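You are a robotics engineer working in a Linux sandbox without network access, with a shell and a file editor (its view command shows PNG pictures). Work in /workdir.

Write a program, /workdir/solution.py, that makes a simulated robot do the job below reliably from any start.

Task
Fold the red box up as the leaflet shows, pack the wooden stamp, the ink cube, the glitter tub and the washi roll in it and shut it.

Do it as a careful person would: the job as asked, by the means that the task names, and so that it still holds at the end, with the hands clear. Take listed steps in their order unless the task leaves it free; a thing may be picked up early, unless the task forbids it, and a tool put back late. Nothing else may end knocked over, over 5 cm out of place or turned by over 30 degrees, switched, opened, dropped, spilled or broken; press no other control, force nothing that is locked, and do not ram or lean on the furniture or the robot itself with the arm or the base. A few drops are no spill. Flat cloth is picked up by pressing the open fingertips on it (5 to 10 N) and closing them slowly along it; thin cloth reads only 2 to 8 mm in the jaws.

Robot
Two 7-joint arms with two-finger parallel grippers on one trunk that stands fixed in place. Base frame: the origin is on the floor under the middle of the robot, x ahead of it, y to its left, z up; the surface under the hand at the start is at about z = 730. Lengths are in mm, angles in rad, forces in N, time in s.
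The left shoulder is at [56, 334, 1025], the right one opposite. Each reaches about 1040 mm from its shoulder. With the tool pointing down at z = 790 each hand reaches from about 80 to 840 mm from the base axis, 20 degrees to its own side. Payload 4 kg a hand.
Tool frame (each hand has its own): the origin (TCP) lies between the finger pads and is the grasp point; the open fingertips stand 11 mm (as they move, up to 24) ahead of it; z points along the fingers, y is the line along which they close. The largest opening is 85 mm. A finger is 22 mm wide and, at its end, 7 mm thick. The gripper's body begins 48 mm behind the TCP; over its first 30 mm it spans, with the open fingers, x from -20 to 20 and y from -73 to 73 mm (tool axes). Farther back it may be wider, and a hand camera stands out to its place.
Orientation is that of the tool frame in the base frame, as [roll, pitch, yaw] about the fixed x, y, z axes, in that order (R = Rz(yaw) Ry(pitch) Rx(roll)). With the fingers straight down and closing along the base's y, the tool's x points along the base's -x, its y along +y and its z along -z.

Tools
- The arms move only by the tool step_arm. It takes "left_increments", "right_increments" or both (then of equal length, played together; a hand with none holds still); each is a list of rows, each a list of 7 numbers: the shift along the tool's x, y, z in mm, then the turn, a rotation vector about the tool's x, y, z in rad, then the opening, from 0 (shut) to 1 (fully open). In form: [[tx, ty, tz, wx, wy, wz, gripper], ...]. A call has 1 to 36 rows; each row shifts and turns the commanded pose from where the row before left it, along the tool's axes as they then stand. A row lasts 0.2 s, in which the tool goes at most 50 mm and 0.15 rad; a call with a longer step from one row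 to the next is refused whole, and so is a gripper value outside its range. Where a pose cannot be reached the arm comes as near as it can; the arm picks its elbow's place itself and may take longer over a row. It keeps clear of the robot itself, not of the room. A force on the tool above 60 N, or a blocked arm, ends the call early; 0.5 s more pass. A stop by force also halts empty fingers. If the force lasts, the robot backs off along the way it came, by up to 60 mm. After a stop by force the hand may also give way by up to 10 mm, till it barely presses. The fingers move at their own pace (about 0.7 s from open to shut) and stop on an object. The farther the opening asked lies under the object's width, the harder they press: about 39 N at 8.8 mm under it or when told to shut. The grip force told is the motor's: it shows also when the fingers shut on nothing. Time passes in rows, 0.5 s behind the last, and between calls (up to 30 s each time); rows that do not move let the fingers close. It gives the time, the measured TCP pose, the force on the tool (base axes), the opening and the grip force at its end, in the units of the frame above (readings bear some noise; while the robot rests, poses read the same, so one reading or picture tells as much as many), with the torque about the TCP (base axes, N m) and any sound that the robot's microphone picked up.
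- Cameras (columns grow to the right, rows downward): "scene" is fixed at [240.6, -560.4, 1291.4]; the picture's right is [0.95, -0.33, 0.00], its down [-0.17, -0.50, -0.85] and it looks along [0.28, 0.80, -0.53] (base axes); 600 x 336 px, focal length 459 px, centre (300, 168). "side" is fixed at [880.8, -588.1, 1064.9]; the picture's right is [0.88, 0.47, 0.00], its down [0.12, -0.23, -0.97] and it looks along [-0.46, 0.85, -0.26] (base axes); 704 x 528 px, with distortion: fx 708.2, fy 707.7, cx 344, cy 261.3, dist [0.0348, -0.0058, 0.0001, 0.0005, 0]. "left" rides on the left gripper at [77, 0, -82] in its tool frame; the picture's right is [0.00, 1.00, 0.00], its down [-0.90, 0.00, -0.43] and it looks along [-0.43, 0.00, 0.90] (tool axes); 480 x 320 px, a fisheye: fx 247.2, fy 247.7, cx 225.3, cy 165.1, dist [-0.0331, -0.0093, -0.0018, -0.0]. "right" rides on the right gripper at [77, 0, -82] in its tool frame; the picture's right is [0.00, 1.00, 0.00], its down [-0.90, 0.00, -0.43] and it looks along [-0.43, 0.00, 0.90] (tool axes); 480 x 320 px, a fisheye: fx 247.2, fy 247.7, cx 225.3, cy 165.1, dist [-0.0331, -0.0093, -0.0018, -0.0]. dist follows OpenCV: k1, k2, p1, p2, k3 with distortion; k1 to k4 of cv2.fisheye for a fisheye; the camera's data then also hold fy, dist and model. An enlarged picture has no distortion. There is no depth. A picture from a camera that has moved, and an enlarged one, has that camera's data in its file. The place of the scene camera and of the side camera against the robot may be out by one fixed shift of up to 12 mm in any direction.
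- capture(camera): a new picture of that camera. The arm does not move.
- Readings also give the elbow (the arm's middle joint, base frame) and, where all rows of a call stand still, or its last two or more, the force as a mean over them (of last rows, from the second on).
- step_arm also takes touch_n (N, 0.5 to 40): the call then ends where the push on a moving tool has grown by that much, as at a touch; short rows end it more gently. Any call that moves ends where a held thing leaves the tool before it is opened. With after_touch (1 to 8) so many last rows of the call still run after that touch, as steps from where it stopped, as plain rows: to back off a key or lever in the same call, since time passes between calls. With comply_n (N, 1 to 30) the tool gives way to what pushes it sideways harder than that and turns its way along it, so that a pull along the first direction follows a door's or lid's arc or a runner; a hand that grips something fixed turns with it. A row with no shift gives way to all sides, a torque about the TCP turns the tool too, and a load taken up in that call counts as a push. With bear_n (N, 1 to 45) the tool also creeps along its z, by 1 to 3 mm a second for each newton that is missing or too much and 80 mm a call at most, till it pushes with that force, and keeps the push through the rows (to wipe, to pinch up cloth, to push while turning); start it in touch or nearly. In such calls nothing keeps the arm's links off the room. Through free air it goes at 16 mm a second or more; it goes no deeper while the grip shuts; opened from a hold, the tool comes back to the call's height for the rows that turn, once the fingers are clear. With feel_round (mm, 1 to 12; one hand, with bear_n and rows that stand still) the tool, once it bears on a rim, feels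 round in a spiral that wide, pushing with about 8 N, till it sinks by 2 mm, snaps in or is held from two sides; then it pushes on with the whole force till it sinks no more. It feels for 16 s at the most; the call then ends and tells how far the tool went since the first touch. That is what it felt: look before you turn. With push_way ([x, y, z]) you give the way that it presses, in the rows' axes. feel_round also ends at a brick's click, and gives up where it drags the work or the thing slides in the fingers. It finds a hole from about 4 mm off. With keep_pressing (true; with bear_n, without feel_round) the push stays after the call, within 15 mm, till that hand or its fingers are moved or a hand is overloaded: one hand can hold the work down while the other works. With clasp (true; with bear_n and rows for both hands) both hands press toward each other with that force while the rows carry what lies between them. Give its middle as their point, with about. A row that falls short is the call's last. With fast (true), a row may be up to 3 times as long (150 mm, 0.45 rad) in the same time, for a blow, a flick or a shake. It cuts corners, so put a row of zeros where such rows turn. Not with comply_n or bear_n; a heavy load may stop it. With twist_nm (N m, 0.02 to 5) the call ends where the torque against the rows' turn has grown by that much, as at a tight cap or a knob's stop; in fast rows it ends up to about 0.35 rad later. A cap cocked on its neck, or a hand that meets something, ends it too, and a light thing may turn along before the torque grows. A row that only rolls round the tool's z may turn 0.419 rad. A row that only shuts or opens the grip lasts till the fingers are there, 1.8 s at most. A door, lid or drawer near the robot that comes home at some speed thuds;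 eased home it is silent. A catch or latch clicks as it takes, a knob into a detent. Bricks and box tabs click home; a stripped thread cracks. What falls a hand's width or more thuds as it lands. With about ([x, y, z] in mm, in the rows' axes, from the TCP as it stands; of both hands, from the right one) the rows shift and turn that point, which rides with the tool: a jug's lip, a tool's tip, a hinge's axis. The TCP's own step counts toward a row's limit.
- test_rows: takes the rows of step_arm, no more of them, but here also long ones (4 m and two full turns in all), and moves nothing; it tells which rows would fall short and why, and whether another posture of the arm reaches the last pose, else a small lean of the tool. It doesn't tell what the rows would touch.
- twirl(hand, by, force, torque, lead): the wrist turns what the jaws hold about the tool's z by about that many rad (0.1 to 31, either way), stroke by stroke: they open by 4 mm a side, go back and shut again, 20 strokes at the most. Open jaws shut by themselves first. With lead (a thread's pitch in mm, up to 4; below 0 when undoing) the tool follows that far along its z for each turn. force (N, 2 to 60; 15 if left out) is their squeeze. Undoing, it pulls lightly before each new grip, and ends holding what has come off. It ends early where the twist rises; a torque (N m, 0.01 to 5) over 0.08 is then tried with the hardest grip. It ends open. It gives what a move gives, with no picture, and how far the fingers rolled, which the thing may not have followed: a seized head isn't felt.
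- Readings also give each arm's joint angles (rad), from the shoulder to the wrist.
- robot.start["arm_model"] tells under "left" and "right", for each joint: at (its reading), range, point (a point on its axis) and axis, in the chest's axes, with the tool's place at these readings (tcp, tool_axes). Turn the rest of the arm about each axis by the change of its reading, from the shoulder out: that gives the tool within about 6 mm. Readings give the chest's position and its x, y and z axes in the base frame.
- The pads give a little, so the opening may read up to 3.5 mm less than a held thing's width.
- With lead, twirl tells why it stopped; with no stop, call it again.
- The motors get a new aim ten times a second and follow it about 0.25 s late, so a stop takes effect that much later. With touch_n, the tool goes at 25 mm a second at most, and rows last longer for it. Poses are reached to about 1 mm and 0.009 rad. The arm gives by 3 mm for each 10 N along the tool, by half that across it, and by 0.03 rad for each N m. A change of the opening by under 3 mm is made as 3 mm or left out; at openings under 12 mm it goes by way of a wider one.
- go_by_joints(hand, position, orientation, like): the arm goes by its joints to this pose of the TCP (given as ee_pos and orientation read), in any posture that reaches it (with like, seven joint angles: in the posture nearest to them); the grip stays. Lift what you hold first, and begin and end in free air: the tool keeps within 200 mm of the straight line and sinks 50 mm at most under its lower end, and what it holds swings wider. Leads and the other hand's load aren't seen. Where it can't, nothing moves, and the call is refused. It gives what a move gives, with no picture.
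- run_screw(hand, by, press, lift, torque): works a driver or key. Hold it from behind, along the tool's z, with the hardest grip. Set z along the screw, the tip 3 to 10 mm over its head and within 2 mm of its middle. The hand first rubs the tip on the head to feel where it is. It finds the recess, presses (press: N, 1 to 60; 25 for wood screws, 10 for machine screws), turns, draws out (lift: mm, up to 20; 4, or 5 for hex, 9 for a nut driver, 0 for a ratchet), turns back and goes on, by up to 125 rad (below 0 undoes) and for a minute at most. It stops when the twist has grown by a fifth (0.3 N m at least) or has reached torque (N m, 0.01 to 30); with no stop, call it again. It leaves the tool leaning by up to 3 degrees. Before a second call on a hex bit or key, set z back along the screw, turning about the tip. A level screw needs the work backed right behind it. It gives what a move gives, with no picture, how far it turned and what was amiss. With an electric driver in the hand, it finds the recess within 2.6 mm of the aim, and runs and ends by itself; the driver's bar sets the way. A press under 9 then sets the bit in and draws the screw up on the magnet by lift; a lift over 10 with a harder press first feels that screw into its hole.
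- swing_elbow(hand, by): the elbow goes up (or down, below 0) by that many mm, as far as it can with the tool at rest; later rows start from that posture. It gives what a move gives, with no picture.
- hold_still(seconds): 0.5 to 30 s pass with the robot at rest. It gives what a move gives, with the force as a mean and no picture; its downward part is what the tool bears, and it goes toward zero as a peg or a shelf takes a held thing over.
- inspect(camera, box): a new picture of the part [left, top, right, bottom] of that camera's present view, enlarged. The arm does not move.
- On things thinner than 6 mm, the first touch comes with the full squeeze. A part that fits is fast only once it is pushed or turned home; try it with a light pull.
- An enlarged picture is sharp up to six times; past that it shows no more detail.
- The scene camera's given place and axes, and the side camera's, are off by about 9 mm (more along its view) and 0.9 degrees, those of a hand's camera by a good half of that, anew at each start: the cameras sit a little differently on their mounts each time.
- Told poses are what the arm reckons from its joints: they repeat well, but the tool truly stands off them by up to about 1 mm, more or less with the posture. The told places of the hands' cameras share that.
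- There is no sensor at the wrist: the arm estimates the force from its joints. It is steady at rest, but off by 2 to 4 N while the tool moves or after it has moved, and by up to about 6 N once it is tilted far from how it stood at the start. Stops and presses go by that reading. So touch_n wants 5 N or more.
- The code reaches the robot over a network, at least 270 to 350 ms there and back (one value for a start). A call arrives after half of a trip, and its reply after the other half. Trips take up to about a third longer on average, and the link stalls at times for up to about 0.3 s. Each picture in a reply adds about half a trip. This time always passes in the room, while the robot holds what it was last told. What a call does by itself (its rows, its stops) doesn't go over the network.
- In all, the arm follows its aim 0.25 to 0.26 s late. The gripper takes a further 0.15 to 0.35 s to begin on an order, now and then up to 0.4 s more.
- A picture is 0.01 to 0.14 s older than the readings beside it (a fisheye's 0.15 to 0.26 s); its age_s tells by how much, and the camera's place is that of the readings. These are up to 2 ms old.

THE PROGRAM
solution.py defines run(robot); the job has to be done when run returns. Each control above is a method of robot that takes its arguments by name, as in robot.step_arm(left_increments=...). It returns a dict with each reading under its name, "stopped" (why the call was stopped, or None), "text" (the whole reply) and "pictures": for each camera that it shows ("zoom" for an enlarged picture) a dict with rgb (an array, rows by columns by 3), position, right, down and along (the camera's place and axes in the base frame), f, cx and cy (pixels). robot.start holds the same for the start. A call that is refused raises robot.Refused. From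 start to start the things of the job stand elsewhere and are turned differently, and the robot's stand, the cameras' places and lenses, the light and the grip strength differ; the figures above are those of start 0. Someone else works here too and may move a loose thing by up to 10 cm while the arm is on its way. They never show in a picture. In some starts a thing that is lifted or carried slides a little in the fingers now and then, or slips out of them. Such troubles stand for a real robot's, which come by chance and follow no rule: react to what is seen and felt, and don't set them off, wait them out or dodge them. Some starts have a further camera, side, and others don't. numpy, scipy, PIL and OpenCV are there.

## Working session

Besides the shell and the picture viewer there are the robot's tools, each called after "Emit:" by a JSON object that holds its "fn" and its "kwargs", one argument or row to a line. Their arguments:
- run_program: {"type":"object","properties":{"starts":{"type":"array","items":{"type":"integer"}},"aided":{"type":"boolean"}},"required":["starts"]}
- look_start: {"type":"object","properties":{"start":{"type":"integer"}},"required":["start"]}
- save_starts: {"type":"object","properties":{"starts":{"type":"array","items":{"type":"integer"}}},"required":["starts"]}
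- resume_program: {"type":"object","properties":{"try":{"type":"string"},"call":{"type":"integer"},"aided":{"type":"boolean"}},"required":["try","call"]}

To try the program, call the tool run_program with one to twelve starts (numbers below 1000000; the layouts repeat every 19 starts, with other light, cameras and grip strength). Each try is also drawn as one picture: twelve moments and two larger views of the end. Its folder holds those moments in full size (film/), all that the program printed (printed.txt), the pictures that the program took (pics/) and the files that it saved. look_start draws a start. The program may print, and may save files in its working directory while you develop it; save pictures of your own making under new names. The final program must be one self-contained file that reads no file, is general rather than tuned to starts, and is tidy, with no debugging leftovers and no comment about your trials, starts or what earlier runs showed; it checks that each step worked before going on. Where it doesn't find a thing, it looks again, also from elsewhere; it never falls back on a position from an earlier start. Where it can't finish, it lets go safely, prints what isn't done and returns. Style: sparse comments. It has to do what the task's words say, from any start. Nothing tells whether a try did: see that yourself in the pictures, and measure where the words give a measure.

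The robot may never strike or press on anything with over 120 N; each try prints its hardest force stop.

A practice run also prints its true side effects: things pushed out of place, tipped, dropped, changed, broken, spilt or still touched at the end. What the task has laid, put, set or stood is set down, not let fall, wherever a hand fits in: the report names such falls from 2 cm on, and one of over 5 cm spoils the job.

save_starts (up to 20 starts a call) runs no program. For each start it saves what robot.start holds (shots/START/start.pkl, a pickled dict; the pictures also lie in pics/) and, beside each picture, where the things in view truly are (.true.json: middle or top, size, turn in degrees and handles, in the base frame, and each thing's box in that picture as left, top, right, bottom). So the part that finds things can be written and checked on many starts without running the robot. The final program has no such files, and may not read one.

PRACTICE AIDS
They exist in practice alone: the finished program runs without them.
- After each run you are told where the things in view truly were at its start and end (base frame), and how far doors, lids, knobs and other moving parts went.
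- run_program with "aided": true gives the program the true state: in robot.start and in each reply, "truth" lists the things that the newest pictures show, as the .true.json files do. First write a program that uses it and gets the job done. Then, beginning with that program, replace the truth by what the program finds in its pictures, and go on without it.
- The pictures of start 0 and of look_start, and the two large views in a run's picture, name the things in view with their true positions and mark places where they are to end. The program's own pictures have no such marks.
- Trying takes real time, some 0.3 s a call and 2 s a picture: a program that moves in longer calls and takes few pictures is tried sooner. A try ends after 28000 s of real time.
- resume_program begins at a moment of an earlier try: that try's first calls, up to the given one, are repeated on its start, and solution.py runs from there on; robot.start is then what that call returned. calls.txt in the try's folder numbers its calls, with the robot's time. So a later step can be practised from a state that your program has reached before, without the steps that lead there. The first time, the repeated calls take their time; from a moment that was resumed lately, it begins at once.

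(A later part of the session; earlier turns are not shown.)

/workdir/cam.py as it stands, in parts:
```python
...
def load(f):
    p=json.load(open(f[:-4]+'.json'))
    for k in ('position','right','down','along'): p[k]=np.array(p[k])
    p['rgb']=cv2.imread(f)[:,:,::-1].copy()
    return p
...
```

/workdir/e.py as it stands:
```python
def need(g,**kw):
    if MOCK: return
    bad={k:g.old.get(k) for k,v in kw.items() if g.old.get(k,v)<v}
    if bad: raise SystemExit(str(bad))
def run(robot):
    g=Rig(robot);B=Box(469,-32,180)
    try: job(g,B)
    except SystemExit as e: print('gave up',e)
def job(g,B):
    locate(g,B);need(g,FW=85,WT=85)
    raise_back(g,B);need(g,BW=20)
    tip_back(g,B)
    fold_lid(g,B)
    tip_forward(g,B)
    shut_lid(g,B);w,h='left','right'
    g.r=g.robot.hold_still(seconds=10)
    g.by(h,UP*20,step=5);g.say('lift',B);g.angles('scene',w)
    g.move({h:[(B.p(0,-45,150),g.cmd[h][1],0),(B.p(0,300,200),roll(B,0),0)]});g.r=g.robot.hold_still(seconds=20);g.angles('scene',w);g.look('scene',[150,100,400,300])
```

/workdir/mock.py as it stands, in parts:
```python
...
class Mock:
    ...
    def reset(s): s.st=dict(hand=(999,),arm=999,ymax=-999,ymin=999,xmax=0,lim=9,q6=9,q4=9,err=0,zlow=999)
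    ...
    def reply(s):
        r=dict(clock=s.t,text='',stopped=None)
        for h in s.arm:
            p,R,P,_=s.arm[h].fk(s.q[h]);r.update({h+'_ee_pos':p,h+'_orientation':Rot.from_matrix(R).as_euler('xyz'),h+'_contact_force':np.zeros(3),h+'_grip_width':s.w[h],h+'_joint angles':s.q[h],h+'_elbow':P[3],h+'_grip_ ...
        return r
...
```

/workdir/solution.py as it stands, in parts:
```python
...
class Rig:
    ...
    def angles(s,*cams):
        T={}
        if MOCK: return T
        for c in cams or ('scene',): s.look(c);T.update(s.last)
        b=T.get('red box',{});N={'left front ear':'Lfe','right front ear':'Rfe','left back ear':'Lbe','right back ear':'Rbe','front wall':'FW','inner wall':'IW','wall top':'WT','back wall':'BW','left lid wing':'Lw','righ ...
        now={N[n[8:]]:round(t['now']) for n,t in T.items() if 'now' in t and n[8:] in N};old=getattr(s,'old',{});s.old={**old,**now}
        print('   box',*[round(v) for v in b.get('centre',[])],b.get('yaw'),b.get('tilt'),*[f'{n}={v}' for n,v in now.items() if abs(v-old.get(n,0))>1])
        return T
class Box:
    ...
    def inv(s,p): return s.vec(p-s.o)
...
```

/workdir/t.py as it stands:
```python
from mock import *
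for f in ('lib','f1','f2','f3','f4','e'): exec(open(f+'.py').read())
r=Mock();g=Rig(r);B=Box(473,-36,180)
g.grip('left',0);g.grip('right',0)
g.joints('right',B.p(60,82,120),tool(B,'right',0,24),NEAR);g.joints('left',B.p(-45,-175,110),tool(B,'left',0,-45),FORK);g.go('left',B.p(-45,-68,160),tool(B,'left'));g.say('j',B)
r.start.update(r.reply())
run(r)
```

View /workdir/v/m.png

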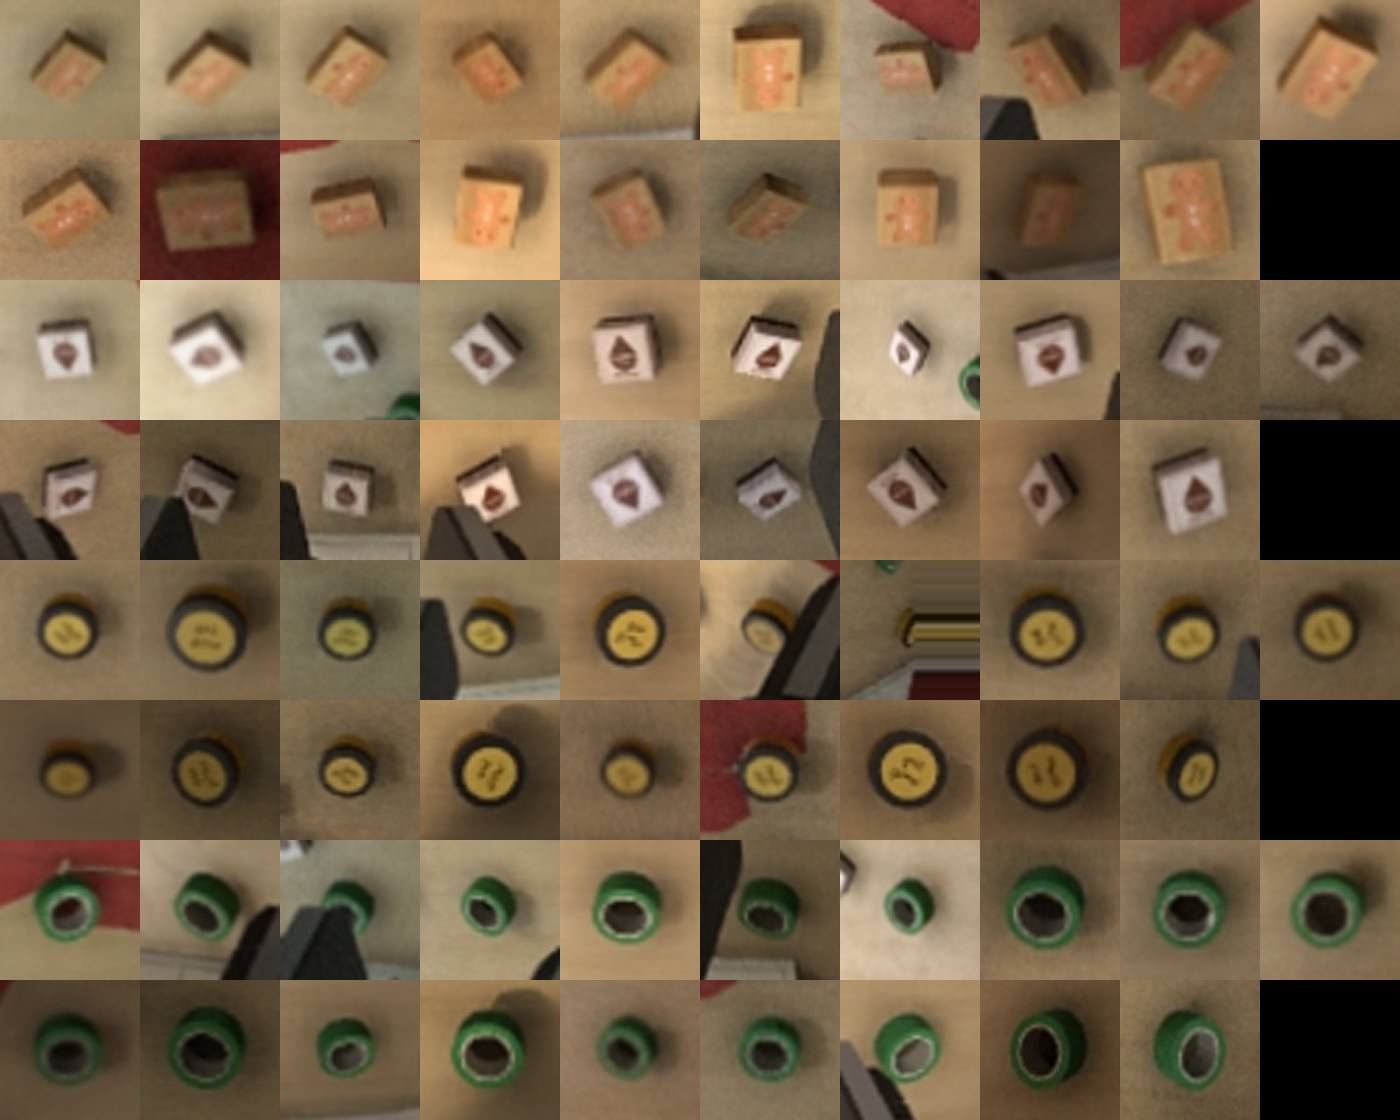

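```bash
mkdir -p /workdir/src /workdir/old && cd /workdir && mv f1.py f2.py f3.py f4.py e.py t.py t2.py old/ && cat > src/a_rig.py <<'E'
"""Folds the red mailer box, packs the four things in it and shuts it."""
import re

import cv2
import numpy as np
from scipy.spatial.transform import Rotation as Rot

TABLE = 730.0
CARD = 2.6
UP = np.array([0.0, 0.0, 1.0])
HANDS = ('left', 'right')
SIDE = {'left': 1, 'right': -1}


class Trouble(Exception):
    pass


def vec(*v):
    return np.array(v, float).ravel()


def sin(a):
    return np.sin(np.radians(a))


def cos(a):
    return np.cos(np.radians(a))


def unit(v):
    return vec(v) / np.linalg.norm(v)


def wrap(a, period=360):
    return (a + period / 2) % period - period / 2


def aim(z, x):
    z = unit(z)
    y = unit(np.cross(z, x))
    return Rot.from_matrix(np.c_[np.cross(y, z), y, z])


class Frame:
    """A place on the table. For the box: origin mid-floor, y toward the lid."""

    def __init__(self, x, y, yaw):
        self.x, self.y, self.yaw = x, y, yaw
        self.origin = vec(x, y, TABLE)
        self.axes = Rot.from_euler('z', yaw, degrees=True).as_matrix()

    def at(self, *v):
        return self.origin + self.way(*v)

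    def way(self, *v):
        return self.axes @ vec(*v)

    def local(self, p):
        return (p - self.origin) @ self.axes

    def tool(self, camera, x=0, y=0):
        """Fingers down and leaning by x, y degrees; the camera on the side given."""
        return aim(self.way(-sin(x) / cos(x), -sin(y) / cos(y), -1), self.way(*camera, 0))


# ---------------------------------------------------------------- arms

def tip_ahead(opening):
    return np.sqrt(57.15 ** 2 - (opening / 2 - 6.3) ** 2) - 33.35


def tcp_of(tip, turn, opening):
    return tip - turn.apply([0, 0, tip_ahead(opening)])


def tip_drop(turn):
    """How far the lowest corner of the shut fingers lies under their middle."""
    m = turn.as_matrix()
    return 11 * abs(m[2, 0]) + 7.5 * abs(m[2, 1])


def stretch(hand, p):
    return np.hypot(p[0] - 56, p[1] - SIDE[hand] * 334)


def inward(hand, p):
    return np.degrees(np.arctan2(334 - SIDE[hand] * p[1], p[0] - 56))


def heading(hand, p, twist):
    """Bearing of the camera, turned inward by twist from facing its own shoulder."""
    return 180 + SIDE[hand] * (twist - inward(hand, p))


def twist_of(hand, p, bearing):
    return (SIDE[hand] * (bearing - 180) + inward(hand, p)) % 360


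def upright(bearing):
    return aim(-UP, [cos(bearing), sin(bearing), 0])


class Rig:
    """Moves the hands through poses: (middle of the fingertips, rotation, opening)."""

    def __init__(self, robot):
        self.robot, self.reply = robot, robot.start
        self.goal = {h: self.pose(h, np.clip(self.width(h), 0, 85)) for h in HANDS}
        self.laden = False
        self.clicks = 0

    def pose(self, hand, opening):
        turn = Rot.from_euler('xyz', self.reply[hand + '_orientation'])
        return vec(self.reply[hand + '_ee_pos']) + turn.apply([0, 0, tip_ahead(opening)]), turn, opening

    def tip(self, hand):
        return self.pose(hand, self.goal[hand][2])[0]

    def give(self, hand):
        return self.tip(hand) - self.goal[hand][0]

    def width(self, hand):
        return self.reply[hand + '_grip_width']

    def call(self, name, **args):
        self.reply = getattr(self.robot, name)(**args)
        self.clicks += sum(line.count('click') for line in self.reply['text'].splitlines() if 'heard' in line)
        return self.reply['stopped']

    @staticmethod
    def subdivide(pose, path, step):
        poses = []
        for end in path:
            spin = (pose[1].inv() * end[1]).as_rotvec()
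            n = int(max(np.linalg.norm(tcp_of(*end) - tcp_of(*pose)) / step, np.linalg.norm(spin) / 0.13)) + 1
            poses += [(pose[0] + (end[0] - pose[0]) * t, pose[1] * Rot.from_rotvec(spin * t),
                       pose[2] + (end[2] - pose[2]) * t) for t in np.arange(1, n + 1) / n]
            pose = end
        return poses

    @staticmethod
    def row(a, b):
        back = a[1].inv()
        return [*map(float, back.apply(tcp_of(*b) - tcp_of(*a))), *map(float, (back * b[1]).as_rotvec()),
                float(np.clip(b[2] / 85, 0, 1))]

    def move(self, paths, step=40, **guard):
        """Returns False where a guarded move touched something or the load was lost."""
        todo = {h: self.subdivide(self.goal[h], path, step) for h, path in paths.items()}
        while any(todo.values()):
            n, rows = min(36, max(map(len, todo.values()))), {}
            for h, poses in todo.items():
                run = [self.goal[h]] + poses[:n]
                run += run[-1:] * (n + 1 - len(run))
                rows[h + '_increments'] = [self.row(a, b) for a, b in zip(run, run[1:])]
                self.goal[h] = run[-1]
            why = self.call('step_arm', **rows, **guard)
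            short = 'out of reach' in self.reply['text']
            if not why and not short:
                todo = {h: poses[n:] for h, poses in todo.items()}
                continue
            found = re.search(r'row (\d+)', why or '') or re.search(r'in row (\d+)', self.reply['text'])
            done = int(found[1]) - 1 if found else n - 1
            rest = {h: todo.get(h, [])[done:] or [self.goal[h]] for h in HANDS}
            for h in HANDS if why else paths:
                self.goal[h] = self.pose(h, rest[h][0][2])
            lost = 'left the tool' in (why or '')
            if lost and not self.laden:
                # Letting go of card that was only pressed on is told as a loss, too.
                todo = {h: self.subdivide(self.goal[h], rest[h][:1], 10) + rest[h][1:] for h in HANDS}
            elif lost or (why and guard):
                return False
            else:
                raise Trouble(why or 'a pose was out of reach')
        return True

    def go(self, hand, tip, turn=None, opening=None, **how):
        _, old_turn, old_opening = self.goal[hand]
        pose = tip, old_turn if turn is None else turn, old_opening if opening is None else opening
        return self.move({hand: [pose]}, **how)

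    def by(self, hand, shift, **how):
        return self.go(hand, self.goal[hand][0] + shift, **how)

    def grip(self, hand, opening):
        tip, turn, old = self.goal[hand]
        return self.go(hand, tip + turn.apply([0, 0, tip_ahead(opening) - tip_ahead(old)]), opening=opening)

    def wait(self, seconds):
        self.call('hold_still', seconds=seconds)

    def swing(self, hand, tip, turn, posture):
        opening = self.goal[hand][2]
        why = self.call('go_by_joints', hand=hand, position=[*map(float, tcp_of(tip, turn, opening))],
                        orientation=[*map(float, turn.as_euler('xyz'))], like=[*map(float, posture)])
        self.goal[hand] = self.pose(hand, opening) if why else (tip, turn, opening)
        if why:
            raise Trouble(why)

    def station(self, hand, tip, twist):
        """Fingers down, elbow up, in the arm's own upright plane."""
        posture = [np.radians(inward(hand, tip)), 0.5, 0, 1.6, 0, 1.05, 3.1 - np.radians(twist)]
        self.swing(hand, tip, upright(heading(hand, tip, twist)), posture)

    def rise(self, hand, height):
        if self.goal[hand][0][2] < TABLE + height - 1:
            self.go(hand, vec(*self.goal[hand][0][:2], TABLE + height))

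    def press(self, hand, spot, turn, depth):
        floor = spot + UP * (CARD + tip_drop(turn))
        self.go(hand, floor + UP * 6, turn, 0)
        self.go(hand, floor - UP * depth, step=7)

    def ease(self, hand, rise=0):
        tip, (_, turn, opening) = self.tip(hand), self.goal[hand]
        self.move({hand: [(tip + UP * 4, turn, opening), (tip + UP * 15, turn, opening)]}, step=10)
        if rise:
            self.by(hand, UP * rise)


E
cat > src/c_job.py <<'E'
# ---------------------------------------------------------------- the job

FRONT, BACK = HANDS
AWAY, TOWARD, ACROSS = (-1, 0), (1, 0), (0, -1)
POSTURES = {
    'far': [0.03, 0.67, -0.75, 1.5, 0.47, 1.17, -0.85],
    'near': [0.06, 0.49, -0.7, 1.75, 0.36, 1.03, 2.25],
    'fork': [0.05, 0.7, 0.3, 1.98, -1.13, 1.12, 1.06],
    'lid': [0.6, 0.6, 0.7, 1.75, -0.7, 1.0, 0.2],
    'middle': [0.4, 0.65, 0.1, 1.7, -0.3, 0.9, 0.1],
    'brace': [0.3, 0.7, 0.0, 1.7, -0.3, 0.9, -1.6],
}
CAMERA = {FRONT: AWAY, BACK: TOWARD}
FINGER_ROOM = [(155, 0), (-155, 0), (140, 215), (-140, 215), (-45, -220), (-45, -270), (0, 330)]
SLOTS = [(33, 32), (-33, 32), (33, -27), (-33, -27)]


def drag_path(start, goal):
    """Poses of the blank, turned about its middle; a wide turn is made nearer to the robot."""
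    a, b = start.at(0, 55, 0), goal.at(0, 55, 0)
    turn = wrap(goal.yaw - start.yaw)
    keys = [(a, 0), (b, 1)]
    if abs(turn) > 60:
        pivot = vec(415, b[1], TABLE)
        keys[1:1] = [(pivot, 0), (pivot, 1)]
    path = []
    for (p, s), (q, t) in zip(keys, keys[1:]):
        for k in np.linspace(0, 1, 13):
            yaw = start.yaw + turn * (s + (t - s) * k)
            path.append(Frame(*(p + (q - p) * k - Frame(0, 0, yaw).way(0, 55, 0))[:2], yaw))
    return path


def room(path, points):
    """Distance of points from all that the blank sweeps and from where the fingers will work."""
    gaps = [np.linalg.norm(np.maximum(abs(f.local(points)[..., :2] - [0, 58]) - [130, 233], 0), axis=-1)
            for f in path]
    gaps += [np.linalg.norm(path[-1].local(points)[..., :2] - spot, axis=-1) - 12 for spot in FINGER_ROOM]
    return np.min(gaps, axis=0)


class Job:
    def __init__(self, robot):
        self.rig, self.eyes = Rig(robot), Eyes(robot)
        self.box = self.bench = None
        self.folds = dict.fromkeys(PANELS, 0.0)
        self.things, self.packed = {}, {}

    # ------------------------------------------------------------ looking

    def locate(self, *hands):
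        views = [self.eyes.snap(h) for h in hands or HANDS]
        self.box = self.eyes.track(views, self.box, self.folds)
        return views

    def rest(self, hand):
        tip = vec(380, SIDE[hand] * 330, TABLE + 260)
        if np.linalg.norm(self.rig.goal[hand][0] - tip) > 5:
            self.rig.rise(hand, 200)
            self.rig.station(hand, tip, 20)

    def survey(self):
        rig = self.rig
        for h, y in zip(HANDS, (250, -170)):
            rig.rise(h, 200)
            rig.station(h, vec(530, y, TABLE + 260), 30)
        views = [self.eyes.snap(h) for h in HANDS]
        self.things.update(self.eyes.things(views))
        return views

    def find_all(self):
        views = self.eyes.first + self.survey()
        self.things = {**self.eyes.things(views), **self.things}
        self.box = self.eyes.find_blank(views)
        self.bench = Frame(np.clip(self.box.x, 465, 505), -45, 180)

    # ------------------------------------------------------------ loose things

    def grasp_for(self, name, hand):
        """The camera's bearing and the width across the jaws that leave the fingers most room."""
        thing, (a, b, _) = self.things[name], KINDS[name]
        if name in ROUND:
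            choices = [(heading(hand, thing.origin, twist), a) for twist in range(15, 200, 15)]
        else:
            choices = [(thing.yaw + 90 * k, (b, a)[k % 2]) for k in range(4)]

        def cost(choice):
            bearing, width = choice
            twist, jaws = twist_of(hand, thing.origin, bearing), Frame(thing.x, thing.y, bearing)
            fingers = [jaws.at(0, s * (width / 2 + 20), 0) for s in (1, -1)]
            gaps = [np.linalg.norm(f - t.origin) - 42 for n, t in self.things.items() if n != name for f in fingers]
            ahead = thing.x + max(50 * abs(sin(bearing)), 60 * cos(bearing))
            return (1000 * (not 12 < twist < 200) + 0.1 * abs(twist - 45) + 5 * max(0, 8 - min(gaps, default=8))
                    + 0.5 * max(0, ahead - max(690, thing.x)))
        return min(choices, key=cost)

    def pick(self, name, hand):
        rig = self.rig
        self.rest(HANDS[hand == 'left'])
        rig.rise(hand, 200)
        spot = self.things[name].origin
        rig.station(hand, vec(min(spot[0], 620), spot[1], TABLE + 200),
                    twist_of(hand, spot, self.grasp_for(name, hand)[0]))
        for height in (110, 45):
            bearing, width = self.grasp_for(name, hand)
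            spot = self.things[name].origin
            rig.go(hand, spot + UP * height, upright(bearing), min(85, width + 28))
            self.things.update(self.eyes.things([self.eyes.snap(hand)]))
        bearing, width = self.grasp_for(name, hand)
        spot = self.things[name].origin
        rig.move({hand: [(spot + UP * z, upright(bearing), min(85, width + 28)) for z in (35, 8)]}, step=10)
        rig.go(hand, spot + UP * 8, opening=width - 5)
        rig.wait(0.5)
        self.note('gripped', name, width, rig.width(hand), rig.reply[hand + '_grip_force'])  #DEV
        rig.laden = True
        return rig.by(hand, UP * 35, step=10)

    def set_down(self, hand, spot, play):
        rig = self.rig
        rig.go(hand, spot + UP * 14, step=12)
        rig.go(hand, spot + UP * 5, step=3)
        self.note('down', rig.width(hand), rig.give(hand))  #DEV
        rig.laden = False
        rig.go(hand, rig.tip(hand), opening=min(85, rig.width(hand) + play))
        rig.wait(0.5)
        rig.by(hand, UP * 25, step=8)
        rig.rise(hand, 120)

    def parking_for(self, name, path):
        thing = self.things[name].origin
        grid = np.stack(np.meshgrid(np.arange(self.bench.x - 70, 661, 15), np.arange(-520, 361, 15), TABLE), -1)
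        grid = grid.reshape(-1, 3)
        free = room(path, grid) > 65
        for other, t in self.things.items():
            if other != name:
                free &= np.linalg.norm(grid - t.origin, axis=1) > 90
        options = [(np.linalg.norm(p - thing) + 3 * max(0, max(stretch(h, p), stretch(h, thing)) - 670), h, p)
                   for h in HANDS for p in grid[free] if stretch(h, p) < 720 and stretch(h, thing) < 760]
        if not options:
            raise Trouble(f'no free place for the {name}')
        return min(options, key=lambda option: option[0])[1:]

    def clear_way(self):
        rig = self.rig
        for _ in range(10):
            path = drag_path(self.box, self.bench)
            names = [n for n, t in self.things.items() if room(path, t.origin) < 45]
            if not names:
                return
            name = min(names, key=lambda n: self.things[n].y)
            hand, spot = self.parking_for(name, path)
            self.note('park', name, hand, self.things[name].origin, spot)  #DEV
            if self.pick(name, hand):
                bearing = heading(hand, spot, 45)
                rig.go(hand, spot + UP * 43, upright(bearing), step=25)
                self.set_down(hand, spot, 24)
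                self.things[name] = Frame(*spot[:2], bearing)
                self.things.update(self.eyes.things([self.eyes.snap(hand)]))
        raise Trouble('the table could not be cleared')

    def pack(self):
        rig = self.rig
        for name, slot in zip(sorted(KINDS, key=lambda n: self.things[n].y), SLOTS):
            spot = self.things[name].origin
            hand = min(HANDS, key=lambda h: stretch(h, spot))
            self.pick(name, hand)
            box, opening = self.box, rig.goal[hand][2]
            turn, here = box.tool((0, SIDE[hand])), box.local(rig.tip(hand))
            if here[1] > 80:
                rig.go(hand, box.at(min(here[0], -185), here[1], 43), step=25)
                rig.go(hand, box.at(-185, 30, 43), turn, step=25)
                here = box.local(rig.tip(hand))
            edge = np.clip(here[:2], -135, 135)
            rig.move({hand: [(box.at(*edge, 72), turn, opening), (box.at(*slot, 72), turn, opening)]}, step=25)
            self.locate(hand)
            self.set_down(hand, self.box.at(*slot, CARD), 10)
            self.packed[name] = self.things.pop(name)
            self.locate(hand)

    # ------------------------------------------------------------ laying the blank

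    def drag(self):
        rig, hand = self.rig, FRONT
        self.rest(BACK)
        rig.rise(hand, 200)
        turn = wrap(self.bench.yaw - self.box.yaw)
        rig.station(hand, self.box.at(0, 40, 200), 170 - turn / 2)
        rig.go(hand, self.box.at(0, 40, 120), opening=85)
        self.locate(hand)
        path = drag_path(self.box, self.bench)
        bearing = heading(hand, self.box.at(0, 40, 0), 170 - turn / 2) - self.box.yaw

        def over(frame, z):
            return frame.at(0, 40, z), upright(frame.yaw + bearing), 85
        rig.move({hand: [over(path[0], 40), over(path[0], 8)]}, step=20)
        rig.move({hand: [over(path[0], -3)]}, step=4)
        rig.move({hand: [over(frame, -3) for frame in path]}, step=15)
        rig.ease(hand, 185)
        self.box = self.bench
        self.locate(hand)

    def lay_blank(self):
        for _ in range(4):
            self.clear_way()
            if np.linalg.norm(self.box.origin - self.bench.origin) < 10 and abs(wrap(self.box.yaw - 180)) < 2.5:
                return
            self.drag()
        raise Trouble('the blank could not be laid straight')

    def calibrate(self):
        rig, views = self.rig, []
        for twists in ((310, 310), (215, 195), (45, 45)):
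            for h, y, twist in zip(HANDS, (-90, 200), twists):
                rig.rise(h, 200)
                rig.station(h, self.box.at(0, y, 200), twist)
            views += [self.eyes.snap(h) for h in HANDS]
        rig.swing(FRONT, self.box.at(-60, -100, 180), self.box.tool(AWAY), POSTURES['far'])
        rig.swing(BACK, self.box.at(80, 120, 180), self.box.tool(TOWARD), POSTURES['near'])
        rig.move({FRONT: [(self.box.at(-60, -60, 120), self.box.tool(AWAY), 0)],
                  BACK: [(self.box.at(148, 100, 120), self.box.tool(TOWARD), 0)]})
        views += [self.eyes.snap(h) for h in HANDS]
        self.box = self.eyes.calibrate(views, self.box, self.folds)

    # ------------------------------------------------------------ folding

    def pry(self, hand, edge, out, turn, half, length, angle):
        """Lifts a flat panel by the finger's friction on its cut edge; returns the hinge as felt."""
        rig = self.rig
        for squeeze in (7, 8, 6, 9):
            rim, way = self.box.at(*edge, 0), self.box.way(*out, 0)
            offset = way * half + UP * tip_drop(turn)
            start = rim + offset + way * 9
            rig.move({hand: [(start + UP * 60, turn, 0), (start + UP * 5, turn, 0)]})
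            rig.move({hand: [(start - UP, turn, 0), (start - UP - way * (squeeze + 11), turn, 0)]}, step=5)
            for _ in range(3):
                felt = rig.give(hand) @ way
                if felt > squeeze - 0.7:
                    break
                rig.by(hand, -way * max(2, (squeeze - felt) * 1.4), step=4)
            hinge = rim + way * ((rig.tip(hand) - rim - offset) @ way - length)
            radius = length - squeeze - 1

            def arc(first, last):
                rig.move({hand: [(hinge + offset + way * radius * cos(a)
                                  + UP * (radius * sin(a) + np.interp(a, [0, 15, 90], [-1, 1, 2])), turn, 0)
                                 for a in np.linspace(first, last, int((last - first) / 6) + 1)]})
            arc(0, 30)
            self.note('pry', felt, (hinge - rim) @ way + length, rig.give(hand) @ way)  #DEV
            if rig.give(hand) @ way > 2:
                arc(30, angle)
                return hinge
            rig.by(hand, UP * 60)
            self.locate()
        raise Trouble('a panel could not be lifted')

    def crease(self, hand, edge, out, turn, length, angle, leaning=None):
        """Folds a panel past upright, since the card springs back."""
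        rig = self.rig
        half, wide = (11, 11) if out[0] else (7.5, 13)
        centre = self.pry(hand, edge, out, turn, half, length, 85)
        way, scale = self.box.way(*out, 0), length / 48
        centre = centre + way * half
        rig.move({hand: [(centre + scale * r * (way * cos(a) + UP * sin(a)), turn, 0)
                         for a, r in ((70, 42), (55, 43), (40, 46), (30, 58))]})
        turn = turn if leaning is None else leaning

        def pushing(a):
            if a < 90:
                shift = way * (wide - half + length * cos(a)) + UP * max(3, length * sin(a) - 10)
            else:
                shift = way * (length - 10) * cos(a) + UP * (1.3 + (length - 10) * sin(a))
            return centre + shift, turn, 0
        rig.move({hand: [(centre + way * (length + 14) + UP * 8 * scale, turn, 0)]
                  + [pushing(a) for a in np.linspace(25, angle, 14)]})
        self.peek()  #DEV
        rig.wait(10)
        rig.move({hand: [pushing(a) for a in np.linspace(angle, 55, 9)] + [(centre + way * 35 + UP * 90, turn, 0)]})

    def fold_sides(self):
        rig = self.rig
        for s, (worker, holder) in ((1, (BACK, FRONT)), (-1, (FRONT, BACK))):
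            box = self.box
            turn, leaning = box.tool(CAMERA[worker]), box.tool(CAMERA[holder], -s * 12)
            rig.move({worker: [(box.at(s * 148, 0, 90), turn, 0)], holder: [(box.at(-s * 38, 0, 90), leaning, 0)]})
            self.locate()
            rig.press(holder, self.box.at(-s * 37, 0, 0), leaning, 19)
            self.crease(worker, (s * 129.5, 0), (s, 0), turn, 48, 146)
            rig.ease(holder, 60)
            self.folds['side', s] = 84
            self.locate()

    def fold_ears(self):
        rig = self.rig
        rig.move({FRONT: [(self.box.at(-60, -100, 120), rig.goal[FRONT][1], 0)],
                  BACK: [(self.box.at(100, 110, 120), rig.goal[BACK][1], 0)]})
        for end, (worker, holder), angle in ((1, (BACK, FRONT), 153), (-1, (FRONT, BACK), 150)):
            turn, leaning = self.box.tool(CAMERA[worker], 0, end * 8), self.box.tool(CAMERA[holder], 0, -end * 20)
            rig.move({worker: [(self.box.at(100, end * 110, 90), turn, 0)],
                      holder: [(self.box.at(0, -end * 28, 90), leaning, 0)]})
            rig.press(holder, self.box.at(0, -end * 28, 0), leaning, 14)
            self.locate()
            for s in (1, -1):
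                def pushing(a, z=14):
                    gap = 1.3 + 12 * abs(cos(a)) + 12 * abs(sin(a))
                    return self.box.at(s * (86 - 38 * sin(a) + gap * cos(a)),
                                       end * (68 + 38 * cos(a) + gap * sin(a)), z), turn, 0
                rig.move({worker: [pushing(-15, 90)] + [pushing(a) for a in np.r_[-15:70:7, 70:angle:7j]]})
                self.peek()  #DEV
                rig.wait(10)
                rig.move({worker: [pushing(a) for a in np.linspace(angle, 45, 8)] + [pushing(45, 90)]})
                self.folds['back ear' if end > 0 else 'front ear', s] = 88
                self.locate()
            rig.ease(holder, 60)

    def fold_front(self):
        """Stands the front wall up, rolls the inner wall over the ears and clicks its tabs home."""
        rig, box, x = self.rig, self.box, -45
        turn, leaning = box.tool(AWAY), box.tool(TOWARD, 0, 24)
        rig.move({FRONT: [(box.at(0, -186, 90), turn, 0)], BACK: [(box.at(0, 42, 90), leaning, 0)]})
        self.locate()
        rig.press(BACK, self.box.at(0, 39, 0), leaning, 19)
        centre = self.pry(FRONT, (0, -172), (0, -1), turn, 7.5, 49, 135)
        rig.wait(1)
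        way = self.box.way(0, -1, 0)
        rig.move({FRONT: [(centre + way * (7.5 + r * cos(a)) + UP * r * sin(a), turn, 0)
                          for a, r in ((120, 42), (100, 44), (80, 48), (60, 58), (50, 85))]})
        rig.go(FRONT, self.box.at(x, -170, 150), opening=32)
        self.folds.update({('wall top', 0): 35, ('inner wall', 0): 35})
        self.locate()
        box = self.box

        def fork(y, z, lean, opening=32):
            return box.at(x, y + cos(lean) * opening / 2, z + sin(lean) * opening / 2), box.tool(AWAY, 0, -lean), opening

        def arc(a):
            return fork(-71.5 - 44 * cos(a) - 1.3 * sin(a), max(6, 1.3 + 44 * sin(a) - 1.3 * cos(a)),
                        np.interp(a, [0, 50, 90], [45, 40, 15]))
        rig.swing(FRONT, *fork(-175, 130, 45)[:2], POSTURES['fork'])
        rig.move({FRONT: [fork(-178, 50, 45), fork(-178, 7, 45)]})
        rig.move({FRONT: [fork(-125, 6, 45)]}, step=10)
        self.peek()  #DEV
        rig.move({FRONT: [arc(a) for a in np.linspace(5, 90, 12)] + [fork(-72.3, 28, 0), fork(-72.3, 20, 0, 18)]}, step=6)
        self.peek()  #DEV
        rig.go(FRONT, box.at(x, -67, 20), turn, 0, step=4)
        rig.wait(1)
        self.note('pinch', rig.width(FRONT), box.local(rig.tip(FRONT)), rig.clicks)  #DEV
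        rig.ease(BACK, 60)
        box = self.box = Frame(*box.at(0, box.local(rig.tip(FRONT))[1] + 68.3, 0)[:2], box.yaw)
        rig.move({BACK: [(box.at(*p), leaning, 0) for p in ((40, 20, 80), (60, -68, 80), (60, -68, 62))]})
        rig.grip(FRONT, 14)
        rig.go(FRONT, box.at(x, -68, 9), step=5)
        rig.grip(FRONT, 9.5)
        rig.go(BACK, box.at(60, -66, 36), step=4)
        rig.grip(FRONT, 8)
        self.note('lock', rig.width(FRONT), rig.clicks)  #DEV
        rig.ease(BACK, 30)
        rig.by(BACK, box.way(0, 150, 40))
        rig.grip(FRONT, 35)
        rig.by(FRONT, UP * 140)
        rig.grip(FRONT, 0)
        self.folds.update({key: 89.5 for key in PANELS if key[0] in TRAY})
        self.locate()
        if rig.clicks < 2:
            raise Trouble('the tabs of the front wall did not click home')

    def fold_back(self):
        """Pins the back wall to the table and rocks the tray up against it."""
        rig, box = self.rig, self.box
        turn, leaning = box.tool(AWAY, 0, -15), box.tool(AWAY, 0, 40)
        rig.go(BACK, box.at(0, 230, 150))
        rig.swing(BACK, box.at(0, 140, 150), box.tool(AWAY, 0, 20), POSTURES['lid'])
        rig.swing(FRONT, box.at(0, -95, 150), turn, POSTURES['middle'])
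        self.locate()
        rig.go(BACK, self.box.at(0, 104, 70), leaning)
        rig.press(BACK, self.box.at(0, 104, 0), leaning, 22)
        self.locate()
        box = self.box

        def pushing(a, squeeze=6, z=12):
            y, u = squeeze - 144.3, z - 1.3
            return box.at(0, 71.5 + y * cos(a) + u * sin(a) - np.interp(a, [60, 90], [7.2, 3]),
                          u * cos(a) - y * sin(a) - 0.6), turn, 0
        rig.move({FRONT: [pushing(0, -12, 70), pushing(0, -12)]})
        rig.move({FRONT: [pushing(0)]}, step=5)
        rig.move({FRONT: [pushing(a) for a in np.r_[2.5:20:2.5, 20:89:17j]]}, step=8)
        self.peek()  #DEV
        rig.wait(2)
        rig.move({FRONT: [pushing(a) for a in np.linspace(89, 42, 10)] + [pushing(42, -8), pushing(42, -30)]}, step=10)
        rig.go(FRONT, box.at(0, -110, 190))
        rig.ease(BACK)
        rig.move({BACK: [(box.at(0, y, z), box.tool(AWAY, 0, lean), 0)
                         for y, z, lean in ((106, 25, 15), (112, 60, 5), (120, 90, 0))]}, step=12)
        rig.move({BACK: [(box.at(0, y, z), box.tool(AWAY), 0) for y, z in ((120, 200), (300, 200), (330, 130))]})
        rig.go(FRONT, box.at(0, 60, 190))
        self.folds.update({('back wall', 0): 39, ('floor', 0): 39})
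        self.locate()

    def fold_lid(self):
        rig = self.rig
        turn, leaning = self.box.tool(AWAY), self.box.tool(AWAY, 0, -30)
        rig.move({FRONT: [(self.box.at(0, 110, 150), leaning, 0), (self.box.at(0, 150, 80), leaning, 0)]})
        rig.go(FRONT, self.box.at(0, 165, 12), step=12)
        rig.press(FRONT, self.box.at(0, 165, 0), leaning, 22)
        for key, edge, out, angle, stays in ((('wing', 1), (114.5, 215), (1, 0), 157, 92),
                                             (('wing', -1), (-114.5, 215), (-1, 0), 157, 92),
                                             (('flap', 0), (0, 291), (0, 1), 123, 71)):
            across = (self.box.local(rig.tip(BACK))[0], edge[0] + 18 * out[0])
            rig.move({BACK: [(self.box.at(x, 270, 110), turn, 0) for x in across]})
            self.locate()
            self.crease(BACK, edge, out, turn, 38, angle, self.box.tool(AWAY, 0, 12 * out[1]))
            self.folds[key] = stays
        rig.go(BACK, self.box.at(0, 330, 120), turn)
        self.locate()
        box = self.box
        rig.ease(FRONT)
        rig.move({FRONT: [(box.at(0, 66 + 99 * cos(a), 6 + 99 * sin(a)), leaning, 0) for a in np.linspace(10, 85, 10)]
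                  + [(box.at(0, y, z), box.tool(AWAY, 0, lean), 0)
                     for y, z, lean in ((10, 90, -10), (0, 60, -5), (0, 6, 0))]}, step=8)
        rig.by(FRONT, UP * 150)
        self.folds['floor', 0] = 0
        self.locate()

    def shut_lid(self):
        """One hand braces the tray and tucks the flap in; the other brings the lid over."""
        rig = self.rig
        self.rest(FRONT)
        self.rest(BACK)
        rig.swing(BACK, self.box.at(0, 330, 220), self.box.tool(AWAY), POSTURES['lid'])
        rig.swing(FRONT, self.box.at(0, -78, 160), self.box.tool(ACROSS, 0, -8), POSTURES['brace'])
        rig.move({FRONT: [(self.box.at(0, -30, 140), self.box.tool(ACROSS, 0, -8), 50)],
                  BACK: [(self.box.at(0, 330, 120), self.box.tool(AWAY), 0)]})
        self.locate()
        box = self.box
        pushing, spanning = box.tool(AWAY, 0, 35), box.tool(AWAY, 0, 30)

        def edge(y, z, lean):
            return box.at(0, y - 11 * cos(lean), z - 11 * sin(lean)), box.tool(ACROSS, 0, -lean), 50

        def on_lid(a, r=72):
            return box.at(0, 71.5 - r * sin(a) + 9 * cos(a), 49.3 + r * cos(a) + 6 * sin(a)), pushing, 0

        def span(a, opening=85):
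            y = max(0, 71.5 - 77 * sin(a))
            z = 49.3 + ((71.5 - y) * cos(a) + 1.3) / sin(a)
            return box.at(0, y + opening / 2 * cos(30), z - opening / 2 * sin(30)), spanning, opening
        rig.move({FRONT: [edge(-67, 100, 18), edge(-67, 61, 18)]})
        rig.move({FRONT: [edge(-67, 42, 18)]}, step=5)
        rig.go(BACK, box.at(0, 310, 15), pushing)
        rig.move({BACK: [(box.at(0, *p), pushing, 0) for p in ((200, 20), (135, 15), (110, 25), (80, 35))]}, step=12)
        self.peek()  #DEV
        rig.move({BACK: [on_lid(10, 30), on_lid(20), on_lid(35), on_lid(48)]}, step=10)
        rig.move({BACK: [span(50, opening) for opening in np.linspace(14, 85, 12)] + [span(a) for a in (54, 58, 61)]})
        self.peek()  #DEV
        rig.move({FRONT: [edge(-67, 56, 18), edge(-85, 64, 14)]}, step=5)
        rig.move({BACK: [span(a) for a in (64, 66, 68)]})
        rig.move({FRONT: [edge(y, z, 12) for y, z in ((-76, 64), (-70, 59.5), (-64, 56.5), (-58, 55))]}, step=3)
        self.peek()  #DEV
        rig.move({BACK: [span(a) for a in (70, 72, 74, 76, 77)]})
        rig.move({FRONT: [edge(-64, 55, 12)], BACK: [span(78), span(81)]}, step=3)
        rig.move({FRONT: [edge(-100, 70, 12)]})
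        rig.by(BACK, box.way(0, 12, 5), step=5)
        rig.by(BACK, box.way(0, 10, 60))
        self.folds.update({('back wall', 0): 87, ('lid', 0): 83, ('flap', 0): 93})
        self.locate()
        box = self.box
        rig.move({BACK: [(box.at(0, -40, z), box.tool(AWAY, 0, 15), 0) for z in (130, 85)], FRONT: [edge(-170, 120, 0)]})
        rig.go(BACK, box.at(0, -44, 50), step=4)
        rig.wait(5)
        rig.ease(BACK, 100)
        rig.go(BACK, box.at(-40, 150, 170), box.tool(AWAY))
        self.folds.update({('lid', 0): 93, ('flap', 0): 86})
        self.locate()

    def work(self):
        for step in (self.find_all, self.lay_blank, self.calibrate, self.fold_sides, self.fold_ears, self.fold_front,
                     self.fold_back, self.fold_lid, self.pack, self.shut_lid):
            self.note('==', step.__name__)  #DEV
            step()


def run(robot):
    job = Job(robot)
    try:
        job.work()
    except (Trouble, robot.Refused) as trouble:
        print('Not done:', trouble)
    finally:  #DEV
        job.dump()  #DEV
E
cat > src/b_stub.py <<'E'
KINDS = {'wooden stamp': (36, 46, 21), 'ink cube': (34, 34, 19), 'glitter tub': (40, 40, 22), 'washi roll': (42, 42, 20)}
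ROUND = ('glitter tub', 'washi roll')
TRAY = ('side', 'front ear', 'back ear', 'front wall', 'wall top', 'inner wall')
PANELS = [(n, 0) for n in ('floor', 'front wall', 'wall top', 'inner wall', 'back wall', 'lid', 'flap')] + [(n, s) for n in ('side', 'front ear', 'back ear', 'wing') for s in (1, -1)]
LOG=[];JOB=[]
def truebox(T,tipped=False):
    P=[];W=[]
    M={'':(0,0),' lid flap':(0,272.4),' inner wall':(0,-150.2),' lid':(0,186.3),' wall top':(0,-123),' front wall':(0,-95.4),' back wall':(0,95.6)}
    for n,v in M.items():
        t=T.get('red box'+n)
        if t and t['centre'][2]<732.5: P.append(v);W.append(t['centre'][:2])
    if not P: return None
    P=np.array(P)@[1,1j];W=np.array(W)@[1,1j]
    r=np.sum((W-W.mean())*np.conj(P-P.mean())) if np.ptp(P.imag)>170 or 'red box' not in T else np.exp(1j*np.radians(T['red box']['yaw']))
    if not abs(r): return None
    r/=abs(r);o=W.mean()-r*P.mean()
    return Frame(o.real,o.imag,np.degrees(np.angle(r)))
class Eyes:
    def __init__(s,robot):
        s.robot=robot;s.first=[{t['name']:t for t in robot.start['truth']}]
    def snap(s,h):
        r=s.robot.capture(camera=h);T={t['name']:t for t in r['truth']};j=JOB[0]
        LOG.append(dict(cam=h,pic={k:v for k,v in r['pictures'][h].items() if k!='rgb'},png=cv2.imencode('.png',r['pictures'][h]['rgb'])[1],truth=T,folds=dict(j.folds),step=j.step,clock=r['clock'],open=r[h+'_grip_width']))
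        j.tell(T);return T
    def merge(s,views): return {k:v for T in views for k,v in T.items()}
    def things(s,views): return {n:Frame(*t['centre'][:2],t['yaw']) for n,t in s.merge(views).items() if n in KINDS and n not in JOB[0].packed}
    def track(s,views,box,folds): return truebox(s.merge(views)) or box
    def find_blank(s,views): return truebox(s.merge(views))
    calibrate=track
E
cat > src/d_dev.py <<'E'


import pickle
np.set_printoptions(precision=1,suppress=True)
SHORT={'left front ear':'Lfe','right front ear':'Rfe','left back ear':'Lbe','right back ear':'Rbe','front wall':'FW','inner wall':'IW','wall top':'WT','back wall':'BW','left lid wing':'Lw','right lid wing':'Rw','lid flap':'flap','lid':'lid','left side':'Ls','right side':'Rs'}
_init=Job.__init__
def _i(s,robot):
    JOB[:]=[s];s.step='';s.old={};s.oldbox=None;_init(s,robot)
def _note(s,*a):
    if a[0]=='==': s.step=a[1];print('\n==',a[1],'t=%.0f'%s.rig.reply['clock'],end=' ')
    else: print('|',*['%.1f'%v if isinstance(v,float) else str(np.round(v).astype(int).tolist()).replace(' ','') if isinstance(v,np.ndarray) else v for v in a],end=' ')
def _tell(s,T):
    now={SHORT[n[8:]]:round(t['now']) for n,t in T.items() if 'now' in t and n[8:] in SHORT}
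    ch=[f'{n}={v}' for n,v in now.items() if abs(v-s.old.get(n,0))>1];s.old.update({n:v for n,v in now.items() if abs(v-s.old.get(n,0))>1})
    b=T.get('red box')
    if b:
        p=vec(*b['centre'][:2],b['yaw']%360)
        if s.oldbox is None or abs(p-s.oldbox).max()>3.5: s.oldbox=p;ch.append('box(%d,%d,%d)'%tuple(p))
    if ch: print(*ch,end=' ')
def _peek(s):
    if 'truth' in s.rig.robot.start: s.tell({t['name']:t for h in HANDS for t in s.rig.robot.capture(camera=h)['truth']})
def _dump(s):
    print('\nend t=%.0f'%s.rig.reply['clock']);pickle.dump(LOG,open('log.pkl','wb'))
Job.__init__=_i;Job.note=_note;Job.tell=_tell;Job.peek=_peek;Job.dump=_dump
_call=Rig.call
def _c(s,name,**a):
    why=_call(s,name,**a)
    ex=[l for l in s.reply['text'].split('\n') if l and not l.startswith(('stops so far','clock','left_','right_','chest','left joints','right joints'))]
    if ex and not ('left the tool' in ex[0] and not s.laden): print('!'+' / '.join(ex)[:160],end=' ')
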